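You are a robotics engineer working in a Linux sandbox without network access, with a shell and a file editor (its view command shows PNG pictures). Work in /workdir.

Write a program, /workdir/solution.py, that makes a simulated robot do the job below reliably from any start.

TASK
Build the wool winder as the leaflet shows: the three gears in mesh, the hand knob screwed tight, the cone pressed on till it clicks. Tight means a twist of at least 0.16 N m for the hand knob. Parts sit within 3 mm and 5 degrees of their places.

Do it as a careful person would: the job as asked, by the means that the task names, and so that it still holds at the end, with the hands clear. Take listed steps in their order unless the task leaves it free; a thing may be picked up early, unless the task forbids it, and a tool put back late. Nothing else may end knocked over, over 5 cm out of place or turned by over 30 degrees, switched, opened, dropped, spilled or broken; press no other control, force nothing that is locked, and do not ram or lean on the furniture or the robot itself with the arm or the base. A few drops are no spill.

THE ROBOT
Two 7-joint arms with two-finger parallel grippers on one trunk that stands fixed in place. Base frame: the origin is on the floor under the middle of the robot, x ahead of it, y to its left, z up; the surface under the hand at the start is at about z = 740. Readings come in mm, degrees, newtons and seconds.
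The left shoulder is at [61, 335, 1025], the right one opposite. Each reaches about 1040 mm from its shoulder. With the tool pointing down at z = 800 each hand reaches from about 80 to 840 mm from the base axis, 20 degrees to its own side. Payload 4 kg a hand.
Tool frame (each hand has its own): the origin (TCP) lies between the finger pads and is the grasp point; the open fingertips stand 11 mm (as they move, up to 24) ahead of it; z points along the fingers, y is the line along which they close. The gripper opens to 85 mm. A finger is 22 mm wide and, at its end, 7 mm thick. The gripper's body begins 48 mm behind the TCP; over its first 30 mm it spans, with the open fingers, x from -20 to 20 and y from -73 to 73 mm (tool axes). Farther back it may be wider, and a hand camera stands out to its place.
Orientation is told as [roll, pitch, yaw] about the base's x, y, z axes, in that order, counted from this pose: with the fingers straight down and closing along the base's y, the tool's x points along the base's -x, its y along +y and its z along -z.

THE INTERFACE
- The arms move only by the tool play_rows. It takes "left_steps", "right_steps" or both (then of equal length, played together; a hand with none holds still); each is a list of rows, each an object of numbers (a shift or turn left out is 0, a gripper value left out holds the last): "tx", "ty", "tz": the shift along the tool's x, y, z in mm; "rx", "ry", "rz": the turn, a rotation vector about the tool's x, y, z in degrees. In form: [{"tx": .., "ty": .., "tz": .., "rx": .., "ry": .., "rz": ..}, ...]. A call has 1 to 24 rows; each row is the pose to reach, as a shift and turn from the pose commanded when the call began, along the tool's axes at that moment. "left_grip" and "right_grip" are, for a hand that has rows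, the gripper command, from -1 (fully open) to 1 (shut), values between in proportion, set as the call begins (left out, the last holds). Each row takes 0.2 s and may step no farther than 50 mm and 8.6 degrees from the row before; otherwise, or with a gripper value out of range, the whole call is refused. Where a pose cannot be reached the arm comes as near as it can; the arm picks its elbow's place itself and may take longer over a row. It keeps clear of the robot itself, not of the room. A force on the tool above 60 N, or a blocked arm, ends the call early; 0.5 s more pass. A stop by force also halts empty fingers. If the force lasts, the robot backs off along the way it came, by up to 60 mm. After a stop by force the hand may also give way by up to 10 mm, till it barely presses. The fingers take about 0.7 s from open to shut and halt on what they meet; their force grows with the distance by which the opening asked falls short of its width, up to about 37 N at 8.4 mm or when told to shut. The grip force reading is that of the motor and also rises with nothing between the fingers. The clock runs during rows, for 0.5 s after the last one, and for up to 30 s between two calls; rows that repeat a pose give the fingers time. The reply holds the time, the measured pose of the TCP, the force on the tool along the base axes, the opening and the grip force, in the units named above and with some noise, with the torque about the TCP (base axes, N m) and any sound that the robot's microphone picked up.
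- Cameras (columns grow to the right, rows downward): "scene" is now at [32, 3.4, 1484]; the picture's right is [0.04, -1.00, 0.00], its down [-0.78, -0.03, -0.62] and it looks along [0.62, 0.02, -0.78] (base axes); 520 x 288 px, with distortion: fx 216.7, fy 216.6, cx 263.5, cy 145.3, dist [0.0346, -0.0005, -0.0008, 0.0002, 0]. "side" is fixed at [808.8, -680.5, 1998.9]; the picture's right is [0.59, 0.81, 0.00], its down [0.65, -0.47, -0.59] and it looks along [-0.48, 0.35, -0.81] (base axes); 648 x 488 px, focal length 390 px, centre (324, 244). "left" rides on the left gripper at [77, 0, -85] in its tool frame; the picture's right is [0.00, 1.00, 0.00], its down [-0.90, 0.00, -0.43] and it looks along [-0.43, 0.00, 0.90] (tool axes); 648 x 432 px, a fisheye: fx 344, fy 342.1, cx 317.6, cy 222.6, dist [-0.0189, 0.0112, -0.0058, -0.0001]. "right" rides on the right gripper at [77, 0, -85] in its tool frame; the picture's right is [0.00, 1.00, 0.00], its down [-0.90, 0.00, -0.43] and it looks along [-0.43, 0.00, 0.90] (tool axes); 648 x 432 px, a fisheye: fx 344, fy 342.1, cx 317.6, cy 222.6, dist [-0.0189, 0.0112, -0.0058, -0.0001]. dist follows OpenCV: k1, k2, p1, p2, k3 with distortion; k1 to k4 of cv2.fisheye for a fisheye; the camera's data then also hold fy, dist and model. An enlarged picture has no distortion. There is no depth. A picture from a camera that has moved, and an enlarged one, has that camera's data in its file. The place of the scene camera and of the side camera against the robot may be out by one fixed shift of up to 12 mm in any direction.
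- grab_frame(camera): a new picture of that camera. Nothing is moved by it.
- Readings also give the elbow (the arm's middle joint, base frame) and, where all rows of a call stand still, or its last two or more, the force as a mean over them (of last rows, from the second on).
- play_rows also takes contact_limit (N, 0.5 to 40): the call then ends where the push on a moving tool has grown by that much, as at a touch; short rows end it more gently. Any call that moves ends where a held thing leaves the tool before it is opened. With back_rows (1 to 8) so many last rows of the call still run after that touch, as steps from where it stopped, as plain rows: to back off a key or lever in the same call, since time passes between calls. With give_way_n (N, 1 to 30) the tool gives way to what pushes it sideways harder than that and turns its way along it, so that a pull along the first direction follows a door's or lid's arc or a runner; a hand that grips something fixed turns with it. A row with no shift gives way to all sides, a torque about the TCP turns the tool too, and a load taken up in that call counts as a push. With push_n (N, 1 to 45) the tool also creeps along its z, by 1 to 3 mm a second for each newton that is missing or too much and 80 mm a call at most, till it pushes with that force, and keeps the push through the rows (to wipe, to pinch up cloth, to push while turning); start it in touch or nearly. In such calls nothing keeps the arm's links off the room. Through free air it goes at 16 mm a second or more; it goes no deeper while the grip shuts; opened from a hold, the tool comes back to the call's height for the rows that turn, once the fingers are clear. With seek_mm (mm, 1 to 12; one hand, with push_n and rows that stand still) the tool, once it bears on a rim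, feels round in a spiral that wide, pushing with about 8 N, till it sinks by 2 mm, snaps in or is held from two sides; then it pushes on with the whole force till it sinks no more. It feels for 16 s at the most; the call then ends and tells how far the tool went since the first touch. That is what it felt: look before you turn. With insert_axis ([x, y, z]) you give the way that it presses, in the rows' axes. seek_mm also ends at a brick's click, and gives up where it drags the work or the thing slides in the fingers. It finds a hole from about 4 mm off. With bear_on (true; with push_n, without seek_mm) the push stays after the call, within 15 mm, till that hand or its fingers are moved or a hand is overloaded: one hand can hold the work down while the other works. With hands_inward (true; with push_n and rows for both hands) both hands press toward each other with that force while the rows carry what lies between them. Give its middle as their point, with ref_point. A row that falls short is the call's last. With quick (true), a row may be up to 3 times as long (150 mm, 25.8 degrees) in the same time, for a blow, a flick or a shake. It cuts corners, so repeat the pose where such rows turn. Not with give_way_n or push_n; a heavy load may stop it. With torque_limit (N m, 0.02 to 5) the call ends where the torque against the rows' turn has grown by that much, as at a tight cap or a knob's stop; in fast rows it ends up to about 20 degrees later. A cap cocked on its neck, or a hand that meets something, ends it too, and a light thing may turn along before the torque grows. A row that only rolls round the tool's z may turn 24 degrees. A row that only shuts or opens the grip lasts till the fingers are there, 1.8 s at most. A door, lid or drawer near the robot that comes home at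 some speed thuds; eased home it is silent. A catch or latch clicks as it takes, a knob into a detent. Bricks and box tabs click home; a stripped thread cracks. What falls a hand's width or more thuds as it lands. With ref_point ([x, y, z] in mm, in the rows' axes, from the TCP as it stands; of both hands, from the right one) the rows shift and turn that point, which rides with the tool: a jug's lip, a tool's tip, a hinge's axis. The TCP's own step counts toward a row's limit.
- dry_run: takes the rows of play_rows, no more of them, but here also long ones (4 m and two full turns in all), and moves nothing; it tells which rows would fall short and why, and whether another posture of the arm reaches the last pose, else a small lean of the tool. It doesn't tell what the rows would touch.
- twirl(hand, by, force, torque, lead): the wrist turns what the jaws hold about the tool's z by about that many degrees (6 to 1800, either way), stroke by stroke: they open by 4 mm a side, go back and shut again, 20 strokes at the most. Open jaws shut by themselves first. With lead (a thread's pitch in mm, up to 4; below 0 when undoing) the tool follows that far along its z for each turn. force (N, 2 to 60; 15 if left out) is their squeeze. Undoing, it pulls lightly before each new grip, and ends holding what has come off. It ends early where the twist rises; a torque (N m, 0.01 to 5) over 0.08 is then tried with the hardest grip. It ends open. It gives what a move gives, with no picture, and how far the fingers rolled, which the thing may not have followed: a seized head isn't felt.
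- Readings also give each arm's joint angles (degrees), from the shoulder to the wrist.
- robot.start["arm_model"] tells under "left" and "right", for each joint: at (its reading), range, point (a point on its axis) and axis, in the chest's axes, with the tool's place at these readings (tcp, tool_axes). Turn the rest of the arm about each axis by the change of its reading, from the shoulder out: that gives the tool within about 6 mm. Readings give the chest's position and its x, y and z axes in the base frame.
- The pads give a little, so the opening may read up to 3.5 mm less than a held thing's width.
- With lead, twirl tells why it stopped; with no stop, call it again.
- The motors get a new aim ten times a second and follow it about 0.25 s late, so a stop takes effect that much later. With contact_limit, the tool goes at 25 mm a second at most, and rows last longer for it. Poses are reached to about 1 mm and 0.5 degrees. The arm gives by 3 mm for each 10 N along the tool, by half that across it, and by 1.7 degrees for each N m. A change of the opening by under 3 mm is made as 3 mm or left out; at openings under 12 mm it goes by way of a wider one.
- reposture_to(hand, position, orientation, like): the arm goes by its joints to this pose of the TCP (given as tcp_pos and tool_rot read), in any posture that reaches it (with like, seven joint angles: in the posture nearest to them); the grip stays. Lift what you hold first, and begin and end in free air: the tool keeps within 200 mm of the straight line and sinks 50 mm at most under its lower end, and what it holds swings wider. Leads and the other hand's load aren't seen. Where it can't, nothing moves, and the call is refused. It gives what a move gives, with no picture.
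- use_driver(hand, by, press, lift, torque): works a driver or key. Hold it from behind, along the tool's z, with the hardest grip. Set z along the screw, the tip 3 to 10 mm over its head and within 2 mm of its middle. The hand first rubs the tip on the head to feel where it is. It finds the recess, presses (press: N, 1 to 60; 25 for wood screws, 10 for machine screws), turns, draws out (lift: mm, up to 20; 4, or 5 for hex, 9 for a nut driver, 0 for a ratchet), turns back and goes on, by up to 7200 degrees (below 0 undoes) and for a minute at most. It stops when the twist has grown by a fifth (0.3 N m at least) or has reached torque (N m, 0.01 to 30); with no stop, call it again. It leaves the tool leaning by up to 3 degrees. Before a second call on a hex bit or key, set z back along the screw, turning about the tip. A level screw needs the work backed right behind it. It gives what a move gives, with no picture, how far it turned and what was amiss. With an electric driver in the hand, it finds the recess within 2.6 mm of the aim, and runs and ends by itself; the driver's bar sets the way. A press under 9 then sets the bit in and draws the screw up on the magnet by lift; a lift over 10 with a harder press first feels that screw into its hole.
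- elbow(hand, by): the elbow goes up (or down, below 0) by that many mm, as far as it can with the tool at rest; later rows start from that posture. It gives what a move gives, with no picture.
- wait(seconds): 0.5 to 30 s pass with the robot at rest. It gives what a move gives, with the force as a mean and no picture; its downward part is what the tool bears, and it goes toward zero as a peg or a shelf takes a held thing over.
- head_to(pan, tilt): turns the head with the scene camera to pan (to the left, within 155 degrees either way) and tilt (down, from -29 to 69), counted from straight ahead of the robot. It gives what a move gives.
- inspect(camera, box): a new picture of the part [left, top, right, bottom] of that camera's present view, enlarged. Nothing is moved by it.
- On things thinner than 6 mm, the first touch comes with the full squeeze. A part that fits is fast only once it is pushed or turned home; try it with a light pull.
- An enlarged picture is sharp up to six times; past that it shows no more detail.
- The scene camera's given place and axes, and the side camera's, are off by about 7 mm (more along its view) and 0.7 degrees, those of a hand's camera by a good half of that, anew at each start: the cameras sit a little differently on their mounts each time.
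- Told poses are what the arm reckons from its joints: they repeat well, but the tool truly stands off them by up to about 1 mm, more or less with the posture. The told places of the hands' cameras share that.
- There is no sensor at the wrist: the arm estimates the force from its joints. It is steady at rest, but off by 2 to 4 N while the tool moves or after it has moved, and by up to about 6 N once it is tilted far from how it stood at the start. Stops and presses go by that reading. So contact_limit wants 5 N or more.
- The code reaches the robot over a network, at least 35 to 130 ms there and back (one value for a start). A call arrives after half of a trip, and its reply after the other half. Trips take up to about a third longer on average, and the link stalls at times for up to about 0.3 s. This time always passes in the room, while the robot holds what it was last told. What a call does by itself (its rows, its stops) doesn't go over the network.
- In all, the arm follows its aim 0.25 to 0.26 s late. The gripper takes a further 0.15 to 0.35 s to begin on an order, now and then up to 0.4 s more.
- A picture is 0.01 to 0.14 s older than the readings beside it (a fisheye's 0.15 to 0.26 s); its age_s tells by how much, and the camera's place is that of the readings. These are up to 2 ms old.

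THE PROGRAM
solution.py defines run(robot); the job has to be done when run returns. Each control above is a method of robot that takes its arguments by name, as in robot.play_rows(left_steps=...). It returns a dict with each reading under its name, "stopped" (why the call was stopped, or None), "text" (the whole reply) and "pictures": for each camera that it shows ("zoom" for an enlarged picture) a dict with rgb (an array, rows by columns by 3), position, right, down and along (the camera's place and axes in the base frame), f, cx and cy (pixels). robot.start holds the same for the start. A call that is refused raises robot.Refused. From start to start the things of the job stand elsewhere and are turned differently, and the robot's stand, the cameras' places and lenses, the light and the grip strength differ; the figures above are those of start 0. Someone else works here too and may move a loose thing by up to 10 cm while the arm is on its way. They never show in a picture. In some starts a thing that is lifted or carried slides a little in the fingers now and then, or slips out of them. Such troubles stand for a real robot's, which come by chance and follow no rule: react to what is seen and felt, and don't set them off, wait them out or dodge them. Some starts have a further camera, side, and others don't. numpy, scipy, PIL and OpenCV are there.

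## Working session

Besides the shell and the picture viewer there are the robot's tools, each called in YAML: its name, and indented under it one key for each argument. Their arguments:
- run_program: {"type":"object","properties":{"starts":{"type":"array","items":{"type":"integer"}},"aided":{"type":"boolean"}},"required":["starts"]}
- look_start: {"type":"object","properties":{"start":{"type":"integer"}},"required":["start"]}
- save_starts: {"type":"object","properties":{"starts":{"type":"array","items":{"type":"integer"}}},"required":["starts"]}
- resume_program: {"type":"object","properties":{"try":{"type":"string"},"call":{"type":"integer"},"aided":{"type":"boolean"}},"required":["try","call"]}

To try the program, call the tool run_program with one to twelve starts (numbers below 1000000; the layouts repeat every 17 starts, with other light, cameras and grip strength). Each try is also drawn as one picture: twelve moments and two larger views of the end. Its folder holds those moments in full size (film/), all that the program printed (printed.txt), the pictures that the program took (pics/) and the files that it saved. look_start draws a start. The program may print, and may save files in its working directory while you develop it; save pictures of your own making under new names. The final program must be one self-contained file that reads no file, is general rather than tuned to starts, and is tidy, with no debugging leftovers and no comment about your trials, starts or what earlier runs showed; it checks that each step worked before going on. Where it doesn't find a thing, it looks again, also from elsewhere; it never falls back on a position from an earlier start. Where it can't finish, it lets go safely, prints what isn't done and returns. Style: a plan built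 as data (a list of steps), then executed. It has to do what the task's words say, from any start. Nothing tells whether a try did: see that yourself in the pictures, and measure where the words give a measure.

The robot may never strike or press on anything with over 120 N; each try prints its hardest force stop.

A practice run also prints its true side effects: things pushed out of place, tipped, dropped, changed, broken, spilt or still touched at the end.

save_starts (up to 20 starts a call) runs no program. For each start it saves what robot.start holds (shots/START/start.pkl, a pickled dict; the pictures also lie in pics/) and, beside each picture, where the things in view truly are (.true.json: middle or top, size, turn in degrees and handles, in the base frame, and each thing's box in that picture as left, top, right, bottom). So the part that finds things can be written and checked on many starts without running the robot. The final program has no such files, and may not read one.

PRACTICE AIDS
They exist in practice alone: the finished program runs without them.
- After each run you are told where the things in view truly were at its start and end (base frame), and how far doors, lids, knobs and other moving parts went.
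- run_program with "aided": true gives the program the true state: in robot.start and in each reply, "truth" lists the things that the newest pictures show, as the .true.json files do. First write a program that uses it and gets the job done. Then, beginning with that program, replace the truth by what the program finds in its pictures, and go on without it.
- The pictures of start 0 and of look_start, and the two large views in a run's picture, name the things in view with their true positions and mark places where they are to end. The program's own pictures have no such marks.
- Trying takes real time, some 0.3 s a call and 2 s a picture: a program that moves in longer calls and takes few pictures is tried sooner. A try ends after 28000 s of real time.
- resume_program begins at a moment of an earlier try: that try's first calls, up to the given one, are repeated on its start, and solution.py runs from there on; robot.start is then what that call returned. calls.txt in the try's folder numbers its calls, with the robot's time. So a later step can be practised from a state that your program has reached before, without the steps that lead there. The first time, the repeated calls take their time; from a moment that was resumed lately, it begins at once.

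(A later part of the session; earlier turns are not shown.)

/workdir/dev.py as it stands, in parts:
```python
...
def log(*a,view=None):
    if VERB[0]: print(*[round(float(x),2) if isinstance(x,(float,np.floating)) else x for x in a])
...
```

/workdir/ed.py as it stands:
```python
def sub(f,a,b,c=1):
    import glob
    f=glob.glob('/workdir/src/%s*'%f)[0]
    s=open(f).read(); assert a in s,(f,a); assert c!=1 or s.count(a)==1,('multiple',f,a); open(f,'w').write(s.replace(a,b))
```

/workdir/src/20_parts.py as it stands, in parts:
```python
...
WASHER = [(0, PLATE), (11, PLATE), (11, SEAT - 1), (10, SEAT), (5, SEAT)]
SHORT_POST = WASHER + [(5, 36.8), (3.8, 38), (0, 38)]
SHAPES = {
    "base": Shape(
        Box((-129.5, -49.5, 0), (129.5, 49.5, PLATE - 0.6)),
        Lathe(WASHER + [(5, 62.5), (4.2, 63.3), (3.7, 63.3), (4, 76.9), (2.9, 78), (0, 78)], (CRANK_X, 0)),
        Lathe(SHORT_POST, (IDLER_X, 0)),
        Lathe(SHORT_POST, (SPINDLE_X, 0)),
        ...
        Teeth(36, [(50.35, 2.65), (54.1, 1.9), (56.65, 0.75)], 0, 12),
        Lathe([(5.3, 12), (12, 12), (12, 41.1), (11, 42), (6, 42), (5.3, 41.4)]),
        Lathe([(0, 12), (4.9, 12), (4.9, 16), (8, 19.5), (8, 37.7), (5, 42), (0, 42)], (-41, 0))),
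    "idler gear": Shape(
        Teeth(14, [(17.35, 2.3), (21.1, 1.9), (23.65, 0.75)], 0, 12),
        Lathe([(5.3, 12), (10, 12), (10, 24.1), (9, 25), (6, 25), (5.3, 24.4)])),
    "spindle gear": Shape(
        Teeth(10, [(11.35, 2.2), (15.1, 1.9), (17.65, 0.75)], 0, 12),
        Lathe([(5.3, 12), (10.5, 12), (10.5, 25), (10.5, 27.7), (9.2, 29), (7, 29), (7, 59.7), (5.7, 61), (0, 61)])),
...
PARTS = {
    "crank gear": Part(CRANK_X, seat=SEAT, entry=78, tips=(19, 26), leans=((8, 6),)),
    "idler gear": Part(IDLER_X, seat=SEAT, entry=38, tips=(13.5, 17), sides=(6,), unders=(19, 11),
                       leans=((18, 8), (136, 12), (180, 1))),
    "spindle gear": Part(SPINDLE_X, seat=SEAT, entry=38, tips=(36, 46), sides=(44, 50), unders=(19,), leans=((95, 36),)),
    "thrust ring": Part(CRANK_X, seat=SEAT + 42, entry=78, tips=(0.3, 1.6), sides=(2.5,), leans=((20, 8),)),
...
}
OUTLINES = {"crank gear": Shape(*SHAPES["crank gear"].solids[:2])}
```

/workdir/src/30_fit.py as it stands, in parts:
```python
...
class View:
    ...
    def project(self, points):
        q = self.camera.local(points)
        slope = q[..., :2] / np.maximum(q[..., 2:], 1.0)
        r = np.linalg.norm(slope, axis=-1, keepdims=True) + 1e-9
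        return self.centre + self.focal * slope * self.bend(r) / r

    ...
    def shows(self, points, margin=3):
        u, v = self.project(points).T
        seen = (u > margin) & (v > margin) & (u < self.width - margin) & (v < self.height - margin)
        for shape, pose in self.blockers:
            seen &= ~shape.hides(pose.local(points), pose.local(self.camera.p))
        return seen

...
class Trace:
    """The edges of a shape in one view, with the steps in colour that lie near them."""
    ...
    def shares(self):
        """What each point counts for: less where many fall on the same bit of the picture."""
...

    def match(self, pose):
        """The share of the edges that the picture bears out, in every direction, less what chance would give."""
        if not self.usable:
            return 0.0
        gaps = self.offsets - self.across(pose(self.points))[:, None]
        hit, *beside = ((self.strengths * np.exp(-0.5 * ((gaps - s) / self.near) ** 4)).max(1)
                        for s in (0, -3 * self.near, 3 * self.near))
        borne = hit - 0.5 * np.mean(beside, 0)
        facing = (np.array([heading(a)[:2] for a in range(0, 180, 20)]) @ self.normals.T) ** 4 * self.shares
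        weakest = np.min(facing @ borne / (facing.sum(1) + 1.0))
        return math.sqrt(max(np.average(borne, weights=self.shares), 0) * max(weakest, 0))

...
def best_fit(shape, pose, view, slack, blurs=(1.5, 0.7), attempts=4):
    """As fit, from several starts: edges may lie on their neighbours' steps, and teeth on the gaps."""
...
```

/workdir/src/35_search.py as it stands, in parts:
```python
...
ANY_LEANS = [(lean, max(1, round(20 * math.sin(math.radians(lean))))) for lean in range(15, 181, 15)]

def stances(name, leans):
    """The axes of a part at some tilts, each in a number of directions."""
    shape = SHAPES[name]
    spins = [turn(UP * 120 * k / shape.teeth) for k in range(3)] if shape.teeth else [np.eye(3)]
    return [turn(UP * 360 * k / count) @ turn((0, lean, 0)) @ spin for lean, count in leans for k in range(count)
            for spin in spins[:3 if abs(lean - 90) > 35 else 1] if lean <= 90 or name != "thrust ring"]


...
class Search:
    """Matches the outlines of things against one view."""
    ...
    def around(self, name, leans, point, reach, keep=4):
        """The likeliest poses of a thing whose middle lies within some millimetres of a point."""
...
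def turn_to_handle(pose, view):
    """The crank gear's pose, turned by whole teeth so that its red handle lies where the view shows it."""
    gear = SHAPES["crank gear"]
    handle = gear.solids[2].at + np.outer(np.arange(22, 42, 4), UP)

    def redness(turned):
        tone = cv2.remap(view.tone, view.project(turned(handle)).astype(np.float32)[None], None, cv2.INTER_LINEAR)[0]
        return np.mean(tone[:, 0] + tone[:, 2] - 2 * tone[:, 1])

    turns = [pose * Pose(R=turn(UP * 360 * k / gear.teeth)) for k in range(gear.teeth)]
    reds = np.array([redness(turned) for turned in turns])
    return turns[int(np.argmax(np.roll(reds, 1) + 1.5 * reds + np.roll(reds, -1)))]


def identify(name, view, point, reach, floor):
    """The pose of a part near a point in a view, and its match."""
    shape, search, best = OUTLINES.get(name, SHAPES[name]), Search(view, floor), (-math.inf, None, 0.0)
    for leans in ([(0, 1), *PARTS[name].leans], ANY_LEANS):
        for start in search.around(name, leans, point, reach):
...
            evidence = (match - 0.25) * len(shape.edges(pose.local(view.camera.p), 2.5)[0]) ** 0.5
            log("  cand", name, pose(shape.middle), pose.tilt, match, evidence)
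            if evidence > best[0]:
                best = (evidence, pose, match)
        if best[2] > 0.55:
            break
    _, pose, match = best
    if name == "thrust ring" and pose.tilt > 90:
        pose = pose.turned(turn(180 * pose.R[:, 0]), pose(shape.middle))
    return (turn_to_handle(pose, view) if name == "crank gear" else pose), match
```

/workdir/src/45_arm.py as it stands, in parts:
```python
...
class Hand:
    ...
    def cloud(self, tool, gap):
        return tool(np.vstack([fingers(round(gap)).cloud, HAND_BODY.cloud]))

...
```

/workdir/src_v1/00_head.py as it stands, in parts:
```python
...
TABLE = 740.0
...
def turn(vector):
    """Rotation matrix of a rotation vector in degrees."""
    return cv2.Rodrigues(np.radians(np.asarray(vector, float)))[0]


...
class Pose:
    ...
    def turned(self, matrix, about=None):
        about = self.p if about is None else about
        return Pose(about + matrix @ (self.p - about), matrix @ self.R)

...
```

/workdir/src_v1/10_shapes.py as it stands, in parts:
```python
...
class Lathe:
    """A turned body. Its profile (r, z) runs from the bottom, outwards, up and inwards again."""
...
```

```bash
cd /workdir; cat > t.py <<'E'
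from ed import sub
# ---- parts
sub('20','''SHORT_POST = WASHER''','''BORE = Lathe([(0, 0), (6, 0)])
SHORT_POST = WASHER''')
sub('20','''(6, 42), (5.3, 41.4)]),
''','''(6, 42), (5.3, 41.4)]),
        BORE,
''')
sub('20','''(6, 25), (5.3, 24.4)])),''','''(6, 25), (5.3, 24.4)]),
        BORE),''')
sub('20','''(5.7, 61), (0, 61)])),''','''(5.7, 61), (0, 61)]),
        BORE),''')
sub('20','SHAPES["crank gear"].solids[:2]','SHAPES["crank gear"].solids[:-1]')
sub('35','gear.solids[2].at','gear.solids[-1].at')
s=open('src/35_search.py').read()
a=s.index('def identify(')
s=s[:a]+'''def off_colour(name, pose, view):
    """A malus for a pose at which the view does not show the part's tint."""
    points = pose(SHAPES[name].cloud[::3])
    points = points[view.shows(points)]
    if len(points) == 0:
        return 1.0
    tone = cv2.remap(view.tone, view.project(points).astype(np.float32)[None], None, cv2.INTER_LINEAR)[0]
    mean, spread = TINTS[name]
    return 0.3 * max(np.max(np.abs(np.median(tone[:, ::2] - tone[:, 1:2], 0) - mean) / spread) - 1, 0)


def identify(name, view, point, reach, floor):
    """The pose of a part near a point in a view, and its match."""
    shape, search, best = OUTLINES.get(name, SHAPES[name]), Search(view, floor), (-math.inf, None, 0.0)
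    for leans in ([(0, 1), *PARTS[name].leans], ANY_LEANS):
        for start in search.around(name, leans, point, reach):
            pose, match = best_fit(shape, start, view, (6, 6, 8, 12, 12, 12), (2.2, 1.4, 0.7), attempts=1)
            sunk = max(TABLE - 3 - pose(shape.cloud)[:, 2].min(), 0)
            match -= off_colour(name, pose, view) + 0.02 * sunk
            trace = Trace(view, shape, pose, 1.0)
            length = trace.shares.sum() * trace.spacing if trace.usable else 1.0
            match *= min(length / (7 * shape.size), 1.0)
            log("  cand", name, pose(shape.middle), pose.tilt, match, (match - 0.25) * length, length / shape.size)
            if (match - 0.25) * length > best[0]:
                best = ((match - 0.25) * length, pose, match)
        if best[2] > 0.54:
            break
    _, pose, match = best
    if name == "thrust ring" and pose.tilt > 90:
        pose = pose.turned(turn(180 * pose.R[:, 0]), pose(shape.middle))
    return (turn_to_handle(pose, view) if name == "crank gear" else pose), match
'''
s=s.replace('''

def stances(''','''
# Log red/green and log blue/green of each part in the hands' cameras: the mean, and how far it strays.
TINTS = {
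    "crank gear": ((0.3, -0.5), (0.11, 0.14)),
    "idler gear": ((0.1, -0.27), (0.09, 0.12)),
    "spindle gear": ((0.27, -0.76), (0.18, 0.22)),
    "thrust ring": ((0.32, -0.82), (0.11, 0.18)),
    "hand knob": ((0.07, -0.17), (0.1, 0.13)),
    "platter": ((0.35, -0.55), (0.1, 0.15)),
    "winding cone": ((-0.11, 0.15), (0.19, 0.22)),
    "yarn guide": ((0.04, -0.21), (0.12, 0.14)),
}


def stances(''',1)
open('src/35_search.py','w').write(s)
sub('30','''    def match(self, pose):
        """The share''','''    def match(self, pose):
        """The share''')
E
python3 t.py; export OMP_NUM_THREADS=1 OPENBLAS_NUM_THREADS=1; python3 ev2.py 'runs/01[456]_start*'; grep -n "idler" runs/014_start13/printed.txt | grep spot | tail -5 | cut -c1-150
```

```text
244
crank gear true 13 [0.64 0.67 0.69 0.69 0.69] false 0 [] missed []
idler gear true 16 [0.71 0.73 0.73 0.73 0.73] false 1 [('14', 18, np.float64(0.22), 732, 5)] missed []
spindle gear true 16 [0.56 0.57 0.59 0.63 0.65] false 8 [('14', 32, 0.21, 555, 15), ('0', 22, 0.2, 588, 35), ('7', 23, 0.2, 510, 7), ('8', 22, 0.2, 546, 13), ('0', 19, 0.19, 589, 32)] missed []
thrust ring true 18 [0.39 0.51 0.52 0.53 0.54] false 17 [('14', 188, np.float64(0.25), 103, 14), ('4', 29, np.float64(0.24), 435, -3), ('14', 685, np.float64(0.22), 101, 1), ('14', 161, np.float64(0.19), 108, 2), ('14', 350, np.float64(0.13), 281, 7)] missed []
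hand knob true 15 [0.62 0.62 0.62 0.64 0.67] false 52 [('10', 237, 0.5, 5, 58), ('10', 657, np.float64(0.34), 241, 12), ('10', 392, 0.33, 58, 6), ('10', 520, np.float64(0.32), 247, -1), ('10', 226, np.float64(0.32), 181, -2)] missed [('10', 1620, 0.26)]
platter true 13 [0.43 0.46 0.46 0.5  0.5 ] false 0 [] missed []
winding cone true 14 [0.42 0.42 0.42 0.44 0.45] false 0 [] missed []
yarn guide true 26 [0.35 0.43 0.43 0.44 0.45] false 35 [('13', 366, 0.32, 59, 29), ('13', 465, 0.25, 319, 1), ('4', 433, 0.2, 277, 0), ('4', 397, 0.18, 303, 1), ('7', 66, 0.18, 727, 2)] missed [('13', 366, 0.32)]
0.7880254397626782
142:#128 c139 t262 spot idler gear 0.5 [ 612. -108.  762.] [ 615.7  -107.98  754.54] 177.73 0.89  |err [-0.  0.  2.] tilt 178
148:#133 c142 t266 spot idler gear 0.49 [ 612. -104.  762.] [ 615.71 -107.82  755.04] 177.78 0.9  |err [-0.  0.  2.] tilt 178
154:#138 c145 t269 spot idler gear 0.49 [ 612. -108.  762.] [ 615.69 -107.91  754.74] 177.81 0.9  |err [-0.  0.  2.] tilt 178
160:#143 c148 t273 spot idler gear 0.49 [ 612. -108.  762.] [ 615.68 -107.9   754.77] 177.81 0.89  |err [-0.  0.  2.] tilt 178
166:#148 c151 t277 spot idler gear 0.49 [ 612. -108.  762.] [ 615.68 -107.99  754.76] 177.82 0.89  |err [-0.  0.  2.] tilt 178
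```

```bash
cd /workdir; ls; wc -l src/*.py; cat build.sh; cat ed.py; cat devtail.py
```

```text
__pycache__
build.sh
colours.pkl
dev.py
devtail.py
ed.py
ev1.py
ev2.pkl
ev2.py
exptail.py
geo0.pkl
hand0.pkl
lib0.py
local.pkl
mock.py
mont.py
mount0.pkl
old_80_build.txt
ov.py
pickv.py
pics
prof.py
runs
shots
solution.py
src
src_v1
start0
survey.py
surveytail.py
t.py
t2.py
v
   101 src/00_head.py
   200 src/10_shapes.py
    69 src/20_parts.py
   225 src/30_fit.py
   142 src/35_search.py
   155 src/38_survey.py
   332 src/45_arm.py
   129 src/60_bench.py
   226 src/65_finder.py
   116 src/70_grasp.py
   132 src/80_build.py
   333 src/85_build.py
  2160 total
#!/bin/sh
cd /workdir; cat src/*.py ${1:-devtail.py} > solution.py; python3 -m py_compile solution.py
def sub(f,a,b,c=1):
    import glob
    f=glob.glob('/workdir/src/%s*'%f)[0]
    s=open(f).read(); assert a in s,(f,a); assert c!=1 or s.count(a)==1,('multiple',f,a); open(f,'w').write(s.replace(a,b))

import pickle, traceback, os, time, sys, builtins
_f=open('log.txt','w')
def print(*a,flush=True): builtins.print(*a,file=_f,flush=True)
from PIL import Image
np.set_printoptions(precision=2, suppress=True, linewidth=200)
_V={}; _p=[0]; _n=[0]; _T={}; _calls=[0]; _t=[0.0]; _last=[None]
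NAME={'winder base':'base','large crank gear':'crank gear','winder parts board':'parts board','wool winder leaflet':'leaflet'}
def log(*a, view=None):
    _n[0]+=1; extra=''
    if view is not None and view[0] is not None:
        v,shape,pose=view
        nm=next((k for k,s in SHAPES.items() if s is shape),'base')
        if nm in _T and a[0]!='held':
            c=pose(shape.middle) if nm!='base' else pose(UP*39)
            extra=' |err %s tilt %s'%(np.round(c-_T[nm]['centre'],0),_T[nm]['tilt'])
        im=(255*(v.rgb/255.)**.7).astype(np.uint8).copy()
        P=pose(shape.edges(pose.local(v.camera.p),1.5)[0]); P=P[v.shows(P)]
        for u,w in v.project(P): cv2.circle(im,(int(u*16),int(w*16)),10,(255,0,255),-1,cv2.LINE_AA,4)
        _V[_n[0]]=dict(call=v.picture.get('_call'),pic={k:x for k,x in v.picture.items() if k!='rgb'},told=(v.told.p,v.told.R),mount=(v.mount.p.copy(),v.mount.R.copy()) if v.mount else None,
             name=nm,pose=(pose.p,pose.R),truth=_T.get(nm),what=a[0],args=[x for x in a if isinstance(x,(str,float,np.ndarray))],
             blockers=[(next((k for k,s in SHAPES.items() if s is b),None) or 2*b.solids[0].least[1],p.p,p.R) for b,p in v.blockers])
        Image.fromarray(im).save('o%03d_%s.jpg'%(_n[0],str(a[0]).replace(' ','_')),quality=80)
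    print('#%d c%d t%.0f'%(_n[0],_calls[0],_t[0]), *[round(float(x),2) if isinstance(x,(float,np.floating)) else x for x in a], extra, flush=True)
class _Spy:
    def __init__(s,r): s._r=r; s.start=r.start; s.Refused=r.Refused
    def __getattr__(s,k):
        f=getattr(s._r,k)
        def g(**kw):
            _calls[0]+=1
            r=f(**kw); _t[0]=r.get('t',_t[0])
            for cam,p in (r.get('pictures') or {}).items(): p['_call']=_p[0]; _p[0]+=1
            for t in r.get('truth') or []: _T[NAME.get(t['name'],t['name'])]=t
            odd=[l[:170] for l in r.get('text','').split('\n') if any(w in l.lower() for w in ('sound','heard','click','thud','crack','left the','slid','reach'))]
            if odd: print('   !',k,odd,flush=True)
            return r
        return g
_run=run
def run(robot):
    t0=time.process_time()
    try: _run(_Spy(robot))
    except Exception: print(traceback.format_exc())
    try:
        spy=_Spy(robot); spy.grab_frame(camera='scene'); b=_T['base']; B=Pose(np.r_[b['centre'][:2],TABLE],turn(UP*b['yaw']))
        e={n:np.linalg.norm(B((p.post,0,p.seat+SHAPES[n].height/2))-_T[n]['centre']) for n,p in PARTS.items()}
        builtins.print('VERDICT',[(n,round(x)) for n,x in e.items() if x>2.9] or 'ok'); print('VERDICT',{n:round(x,1) for n,x in e.items()})
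    except Exception as e: pass
    L=[l[:110] for l in open('log.txt').read().splitlines() if l[0:1] not in '# ' and not l.endswith('in place') and 'VERDICT' not in l]
    builtins.print('\n'.join(L if len(L)<8 else L[:4]+['...']+L[-3:]))
    pickle.dump(_V,open('views.pkl','wb'))
    print('CPU %.0f s, calls %d, t %.0f'%(time.process_time()-t0,_calls[0],_t[0]))
```

```bash
cd /workdir; cat src/00_head.py src/10_shapes.py src/20_parts.py
```

```text
"""Builds the wool winder: finds each part by its edges, takes it, and seats it on the base."""
import copy
import math
from dataclasses import dataclass
from functools import cached_property, lru_cache
from itertools import product

import cv2
import numpy as np
from scipy.spatial import cKDTree
from scipy.spatial.transform import Rotation

TABLE = 740.0
BOARD = 8.0
UP = np.array([0.0, 0.0, 1.0])
HANDS = ("left", "right")


class Trouble(Exception):
    """A step did not work out."""


# ---------------------------------------------------------------- geometry

def unit(v):
    v = np.asarray(v, float)
    return v / (np.linalg.norm(v, axis=-1, keepdims=True) + 1e-12)


def turn(vector):
    """Rotation matrix of a rotation vector in degrees."""
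    return cv2.Rodrigues(np.radians(np.asarray(vector, float)))[0]


def turn_of(matrix):
    """Rotation vector, in degrees, of a rotation matrix."""
    return Rotation.from_matrix(matrix).as_rotvec(degrees=True)


def heading(degrees):
    return np.array([math.cos(math.radians(degrees)), math.sin(math.radians(degrees)), 0.0])


def bearing(v):
    return math.degrees(math.atan2(v[1], v[0]))


def angle_between(a, b):
    return math.degrees(math.acos(np.clip(unit(a) @ unit(b), -1, 1)))


def swing(a, b):
    """The shortest rotation that takes direction a to direction b."""
    axis = np.cross(a, b)
    if np.linalg.norm(axis) < 1e-9:
        axis = np.cross(a, [1.0, 0.3, 0.0])
    return turn(unit(axis) * angle_between(a, b))


def wrap(value, period=360.0):
    return (value + period / 2) % period - period / 2


class Pose:
    """A place p and axes R (as columns)."""

    def __init__(self, p=(0, 0, 0), R=None):
        self.p = np.array(p, float)
        self.R = np.eye(3) if R is None else np.array(R, float)

    def __call__(self, points):
        return np.asarray(points, float) @ self.R.T + self.p

    def __mul__(self, other):
        return Pose(self(other.p), self.R @ other.R)

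    def inverse(self):
        return Pose(-self.R.T @ self.p, self.R.T)

    def local(self, points):
        return (np.asarray(points, float) - self.p) @ self.R

    def shifted(self, by):
        return Pose(self.p + by, self.R)

    def turned(self, matrix, about=None):
        about = self.p if about is None else about
        return Pose(about + matrix @ (self.p - about), matrix @ self.R)

    @property
    def axis(self):
        return self.R[:, 2]

    @property
    def tilt(self):
        return angle_between(self.axis, UP)

    @property
    def yaw(self):
        return bearing((swing(self.axis, UP) @ self.R)[:, 0])


# ---------------------------------------------------------------- shapes

def along_lines(starts, ends, spacing):
    """Points and directions along straight lines."""
    points, directions = [], []
    for a, b in zip(np.asarray(starts, float), np.asarray(ends, float)):
        n = max(1, round(np.linalg.norm(b - a) / spacing))
        points.append(a + np.outer((np.arange(n) + 0.5) / n, b - a))
        directions.append(np.tile(unit(b - a), (n, 1)))
    return np.vstack(points), np.vstack(directions)


class Lathe:
    """A turned body. Its profile (r, z) runs from the bottom, outwards, up and inwards again."""

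    GRID = 8.0

    def __init__(self, profile, at=(0.0, 0.0)):
        self.profile = np.array(profile, float)
        self.at = np.array([*at, 0.0])
        self.low = self.profile[:, 1].min()
        self.surface_line = along_lines(self.profile[:-1], self.profile[1:], 0.5)[0]
        cells = (self.profile - (0, self.low)) * self.GRID
        section = np.zeros((int(cells[:, 1].max()) + 3, int(cells[:, 0].max()) + 3), np.uint8)
        cv2.fillPoly(section, [np.round(cells).astype(np.int32)], 1)
        self.section = cv2.erode(section, np.ones((3, 3), np.uint8)).astype(bool)
        self.section[0] = False

    def contains(self, points):
        q = points - self.at
        row = np.clip((q[..., 2] - self.low) * self.GRID + 0.5, 0, self.section.shape[0] - 1)
        column = np.minimum(np.hypot(q[..., 0], q[..., 1]) * self.GRID + 0.5, self.section.shape[1] - 1)
        return self.section[row.astype(int), column.astype(int)]

    def edges(self, eye, spacing, coarse):
        """Rims, and the outline as it is seen from the eye."""
        eye = eye - self.at
        found, last = [], np.array([-9.0, -9.0])
        for corner in self.profile:
            r, z = corner
            if r <= 0 or (coarse and np.linalg.norm(corner - last) < 2.2):
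                continue
            last = corner
            a = np.linspace(0, 2 * np.pi, max(10, round(2 * np.pi * r / spacing)), endpoint=False)
            found.append((np.c_[r * np.cos(a), r * np.sin(a), np.full(len(a), z)],
                          np.c_[-np.sin(a), np.cos(a), np.zeros(len(a))]))
        for (r0, z0), (r1, z1) in zip(self.profile, self.profile[1:]):
            if z1 - z0 < 1.9:
                continue
            cosine = (r0 + (r1 - r0) / (z1 - z0) * (eye[2] - z0)) / (math.hypot(eye[0], eye[1]) + 1e-9)
            if abs(cosine) < 0.97:
                for side in (-1, 1):
                    out = heading(bearing(eye) + side * math.degrees(math.acos(cosine)))
                    found.append(along_lines([out * r0 + UP * z0], [out * r1 + UP * z1], spacing * 0.7))
        return np.vstack([p for p, _ in found]) + self.at, np.vstack([d for _, d in found])

    def surface(self, spacing):
        rims = along_lines(self.profile[:-1], self.profile[1:], spacing)[0]
        rings = []
        for r, z in np.vstack([rims, self.profile]):
            a = np.linspace(0, 2 * np.pi, max(1, round(2 * np.pi * r / spacing)), endpoint=False)
            rings.append(np.c_[r * np.cos(a), r * np.sin(a), np.full(len(a), z)])
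        return np.vstack(rings) + self.at


class Teeth:
    """A toothed disc. The flank lists (radius, half width) from root to tip; a tooth lies on x."""

    def __init__(self, count, flank, low, high):
        self.count, self.flank, self.low, self.high = count, np.array(flank, float), low, high
        self.root, self.radius = self.flank[0, 0], self.flank[-1, 0]
        tooth = np.vstack([self.flank * (1, -1), self.flank[::-1]])
        tooth = np.c_[np.sqrt(tooth[:, 0] ** 2 - tooth[:, 1] ** 2), tooth[:, 1], np.zeros(len(tooth))]
        self.outline = np.vstack([tooth @ turn(UP * 360 * k / count).T for k in range(count)])
        self.samples = {}

    def contains(self, points):
        r = np.hypot(points[..., 0], points[..., 1])
        inside = (points[..., 2] > self.low + 0.1) & (points[..., 2] < self.high - 0.1) & (r < self.radius - 0.1)
        q, r = points[inside], r[inside]
        off = np.abs(wrap(np.arctan2(q[:, 1], q[:, 0]), 2 * np.pi / self.count)) * r
        inside[inside] = (r < self.root - 0.1) | (off < np.interp(r, *self.flank.T) - 0.1)
        return inside

    def edges(self, eye, spacing, coarse):
        if spacing not in self.samples:
            self.samples[spacing] = along_lines(self.outline, np.roll(self.outline, -1, 0), spacing)
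        points, directions = self.samples[spacing]
        if coarse:
            flanks = np.abs(np.sum(unit(points) * directions, 1)) > 0.7
            points, directions = points[flanks][::3], directions[flanks][::3]
        tips = self.outline[np.hypot(*self.outline[:, :2].T) > self.radius - 0.01][::2 if coarse else 1]
        sideways = np.abs(unit(eye)[2]) < 0.85
        posts = along_lines(tips + UP * self.low, tips + UP * self.high, spacing * 3)
        return (np.vstack([points + UP * self.high, points + UP * self.low] + [posts[0]] * int(sideways)),
                np.vstack([directions, directions] + [posts[1]] * int(sideways)))

    def surface(self, spacing):
        return Lathe([(0, self.low), (self.radius, self.low), (self.radius, self.high), (0, self.high)]).surface(spacing)


class Box:
    """A box between two corners; its edges are those of its outline on the table."""

    def __init__(self, least, most):
        self.least, self.most = np.minimum(least, most).astype(float), np.maximum(least, most).astype(float)

    def contains(self, points):
        return ((points > self.least + 0.2) & (points < self.most - 0.2)).all(-1)

    def edges(self, eye, spacing, coarse):
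        corners = np.where([(1, 1, 0), (0, 1, 0), (0, 0, 0), (1, 0, 0)], self.most, self.least)
        points, directions = along_lines(corners, np.roll(corners, 1, 0), spacing * 3)
        facing = np.sum(np.cross(UP, directions) * (eye - points), 1) > 0
        return points + np.outer(~facing, UP * (self.most - self.least)), directions

    def surface(self, spacing):
        ticks = [np.linspace(a, b, math.ceil((b - a) / spacing) + 1) for a, b in zip(self.least, self.most)]
        points = np.stack(np.meshgrid(*ticks), -1).reshape(-1, 3)
        return points[~self.contains(points)]


class Shape:
    """Solids that make up one thing; z runs up along its axis from its foot. Veils only hide edges."""

    def __init__(self, *solids, veils=(), spacing=3.0):
        self.solids, self.veils = solids, tuple(veils)
        self.teeth = next((s.count for s in solids if isinstance(s, Teeth)), 0)
        self.round = len(solids) == 1 and isinstance(solids[0], Lathe)
        self.cloud = np.vstack([s.surface(spacing) for s in solids])
        self.height = self.cloud[:, 2].max()
        self.radius = np.hypot(*self.cloud[:, :2].T).max()
        self.middle = UP * (self.height + self.cloud[:, 2].min()) / 2
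        self.size = np.linalg.norm(self.cloud - self.middle, axis=1).max()

    @property
    def body(self):
        return next(s for s in self.solids if isinstance(s, Lathe))

    def contains(self, points):
        return np.logical_or.reduce([s.contains(points) for s in self.solids + self.veils])

    def width(self, low, high):
        """The greatest diameter of its turned middle, or of its teeth, between two heights."""
        radii, heights = self.body.surface_line.T
        teeth = [s.radius for s in self.solids if isinstance(s, Teeth) and s.high > low]
        return 2 * max([*radii[(heights >= low) & (heights <= high)], *teeth])

    def hides(self, points, eye):
        """Which points, given in the shape's axes, it hides from the eye."""
        way = unit(eye - points)
        nearest = np.sum((self.middle - points) * way, 1)
        chord = self.size ** 2 - np.sum((points + nearest[:, None] * way - self.middle) ** 2, 1)
        hidden = (chord > 0) & (nearest + np.sqrt(np.abs(chord)) > 0)
        steps = np.maximum(nearest - np.sqrt(np.abs(chord)), 0)[hidden, None]
        steps = steps + np.r_[0.6, 1.5, np.arange(3.0, min(2 * self.size, 120), 3.0)]
        hidden[hidden] = self.contains(points[hidden, None] + steps[..., None] * way[hidden, None]).any(1)
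        return hidden

    def edges(self, eye, spacing, coarse=False):
        """Points and directions of the edges that the eye sees, all in the shape's axes."""
        found = [s.edges(eye, spacing, coarse) for s in self.solids]
        points, directions = np.vstack([p for p, _ in found]), np.vstack([d for _, d in found])
        seen = ~self.hides(points, eye) & (np.abs(np.sum(unit(eye - points) * directions, 1)) < 0.93)
        return points[seen], directions[seen]


class Easel:
    """A board that leans back, along y, on a flat foot."""

    round = False

    def __init__(self, half_width, half_depth, height, lean):
        self.half_width, self.half_depth, self.height = half_width, half_depth, height
        self.slope = math.tan(math.radians(lean))
        self.middle, self.size = UP * height / 2, math.hypot(half_width, half_depth, height / 2)
        across, up = (a.ravel() for a in np.meshgrid(np.linspace(-1, 1, 85), np.linspace(0, 1, 60)))
        face = self.face(across, up)
        back = face[:, 1].max() * up + half_depth * (1 - up)
        self.cloud = np.vstack([face, np.c_[face[:, 0], back, face[:, 2]]])

    def face(self, across, up):
        """Points of the board; its width runs from -1 to 1 and its height from 0 to 1."""
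        across, up = (a.ravel() for a in np.broadcast_arrays(across, up))
        return np.c_[across * self.half_width, up * self.height * self.slope - self.half_depth, up * self.height]

    def hides(self, points, eye):
        normal, corner = np.array([0.0, -1.0, self.slope]), self.face(0.0, 0.0)[0]
        share = (corner - points) @ normal / ((eye - points) @ normal + 1e-9)
        x, _, z = (points + share[:, None] * (eye - points)).T
        return (share > 0.005) & (share < 1) & (np.abs(x) < self.half_width) & (z > 0) & (z < self.height)

    def edges(self, eye, spacing, coarse=False):
        board = self.face([-1, 1, 1, -1], [0, 0, 1, 1])
        foot = np.array([(-1, -1, 0), (-1, 1, 0), (1, 1, 0), (1, -1, 0)]) * (self.half_width, self.half_depth, 0)
        points, directions = along_lines([*board, *foot[:3]], [*np.roll(board, 1, 0), *foot[1:]], spacing * 5)
        seen = ~self.hides(points, eye)
        return points[seen], directions[seen]


PLATE, SEAT, PEG = 14.0, 16.0, 15.0
CRANK_X, IDLER_X, SPINDLE_X, SOCKET_X = -67.5, 7.5, 43.5, 110.5
WASHER = [(0, PLATE), (11, PLATE), (11, SEAT - 1), (10, SEAT), (5, SEAT)]
BORE = Lathe([(0, 0), (6, 0)])
SHORT_POST = WASHER + [(5, 36.8), (3.8, 38), (0, 38)]
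SHAPES = {
    "base": Shape(
        Box((-129.5, -49.5, 0), (129.5, 49.5, PLATE - 0.6)),
        Lathe(WASHER + [(5, 62.5), (4.2, 63.3), (3.7, 63.3), (4, 76.9), (2.9, 78), (0, 78)], (CRANK_X, 0)),
        Lathe(SHORT_POST, (IDLER_X, 0)),
        Lathe(SHORT_POST, (SPINDLE_X, 0)),
        Lathe([(0, PLATE), (12, PLATE), (12, 29), (11.1, 30), (6.1, 30), (5.4, 29.3), (5.4, 16), (0, 16)], (SOCKET_X, 0))),
    "crank gear": Shape(
        Teeth(36, [(50.35, 2.65), (54.1, 1.9), (56.65, 0.75)], 0, 12),
        Lathe([(5.3, 12), (12, 12), (12, 41.1), (11, 42), (6, 42), (5.3, 41.4)]),
        BORE,
        Lathe([(0, 12), (4.9, 12), (4.9, 16), (8, 19.5), (8, 37.7), (5, 42), (0, 42)], (-41, 0))),
    "idler gear": Shape(
        Teeth(14, [(17.35, 2.3), (21.1, 1.9), (23.65, 0.75)], 0, 12),
        Lathe([(5.3, 12), (10, 12), (10, 24.1), (9, 25), (6, 25), (5.3, 24.4)]),
        BORE),
    "spindle gear": Shape(
        Teeth(10, [(11.35, 2.2), (15.1, 1.9), (17.65, 0.75)], 0, 12),
        Lathe([(5.3, 12), (10.5, 12), (10.5, 25), (10.5, 27.7), (9.2, 29), (7, 29), (7, 59.7), (5.7, 61), (0, 61)]),
        BORE),
    "thrust ring": Shape(Lathe([(5.35, 0.7), (6, 0), (12.45, 0), (13, 0.7), (13, 4.2), (12.45, 5), (6, 5), (5.35, 4.3)])),
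    "hand knob": Shape(Lathe([(4.4, 0), (8.8, 0), (8.8, 5.8), (13.9, 6), (13.9, 14.8), (13.1, 16), (4.4, 16)])),
    "platter": Shape(Lathe([(7.4, 0), (40.1, 0), (41.1, 0.9), (41.1, 4.8), (40.1, 6), (16, 6), (16, 18.8), (15, 20), (8, 20),
                            (7.4, 19.3)])),
    "winding cone": Shape(Lathe([(7.2, 1), (8.4, 0), (16.8, 0), (18.2, 1), (13.6, 80.6), (14.9, 87), (11.9, 90), (0, 90)])),
    "yarn guide": Shape(Lathe([(0, 0), (3.8, 0), (5, 1.2), (5, 16), (7, 16), (8, 17), (8, 60), (11, 60), (11, 65), (7, 69),
                               (7, 72), (11, 76), (11, 81), (9, 83), (0, 83)])),
    "gear board": Shape(Box((-95, -110, 0), (95, 110, BOARD))),
    "parts board": Shape(
        Box((-95, -110, 0), (95, 110, BOARD)),
        Lathe([(0, BOARD), (8.5, BOARD), (8.5, PEG), (4, PEG), (4, 22), (2.8, 23), (0, 23)], (55, 0)),
        Lathe([(0, BOARD), (12.6, BOARD), (12.6, 24), (11.8, 25), (5.5, 25)], (60, 70))),
    "leaflet": Easel(210, 96, 265, lean=30),
}


@dataclass(frozen=True)
class Part:
    """Where a part belongs on the base, and how the fingers take it."""
    post: float         # the place of its axis along the base
    seat: float         # the height of its foot when it is home
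    entry: float        # the height of its foot when it meets its post
    tips: tuple         # heights above its foot for the fingertips, in a grip from above
    sides: tuple = ()   # heights above its foot for a grip from the side
    unders: tuple = ()  # heights above its foot for the fingertips, when it lies upside down
    leans: tuple = ()   # tilts at which it likes to rest, each with the number of directions to try
    rest: float = 0.0   # how far above its seat it stops till it is screwed home


PARTS = {
    "crank gear": Part(CRANK_X, seat=SEAT, entry=78, tips=(19, 26), leans=((8, 6),)),
    "idler gear": Part(IDLER_X, seat=SEAT, entry=38, tips=(13.5, 17), sides=(6,), unders=(19, 11),
                       leans=((18, 8), (136, 12), (180, 1))),
    "spindle gear": Part(SPINDLE_X, seat=SEAT, entry=38, tips=(36, 46), sides=(44, 50), unders=(19,), leans=((95, 36),)),
    "thrust ring": Part(CRANK_X, seat=SEAT + 42, entry=78, tips=(0.3, 1.6), sides=(2.5,), leans=((20, 8),)),
    "hand knob": Part(CRANK_X, seat=SEAT + 48, entry=78, tips=(4, 9.5), sides=(10,), unders=(14, 11),
                      leans=((20, 8), (68, 16), (90, 16), (180, 1)), rest=7.5),
    "platter": Part(SPINDLE_X, seat=SEAT + 29, entry=SEAT + 61, tips=(8, 12), sides=(3,), unders=(14, 7),
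                    leans=((11, 8), (151, 12), (180, 1))),
    "winding cone": Part(SPINDLE_X, seat=SEAT + 49, entry=SEAT + 61, tips=(57,), sides=(45, 58, 32), unders=(25,), leans=((93, 48),)),
    "yarn guide": Part(SOCKET_X, seat=SEAT, entry=30, tips=(59,), sides=(70.5, 44), unders=(40,), leans=((90, 60),)),
}
OUTLINES = {"crank gear": Shape(*SHAPES["crank gear"].solids[:-1])}
```

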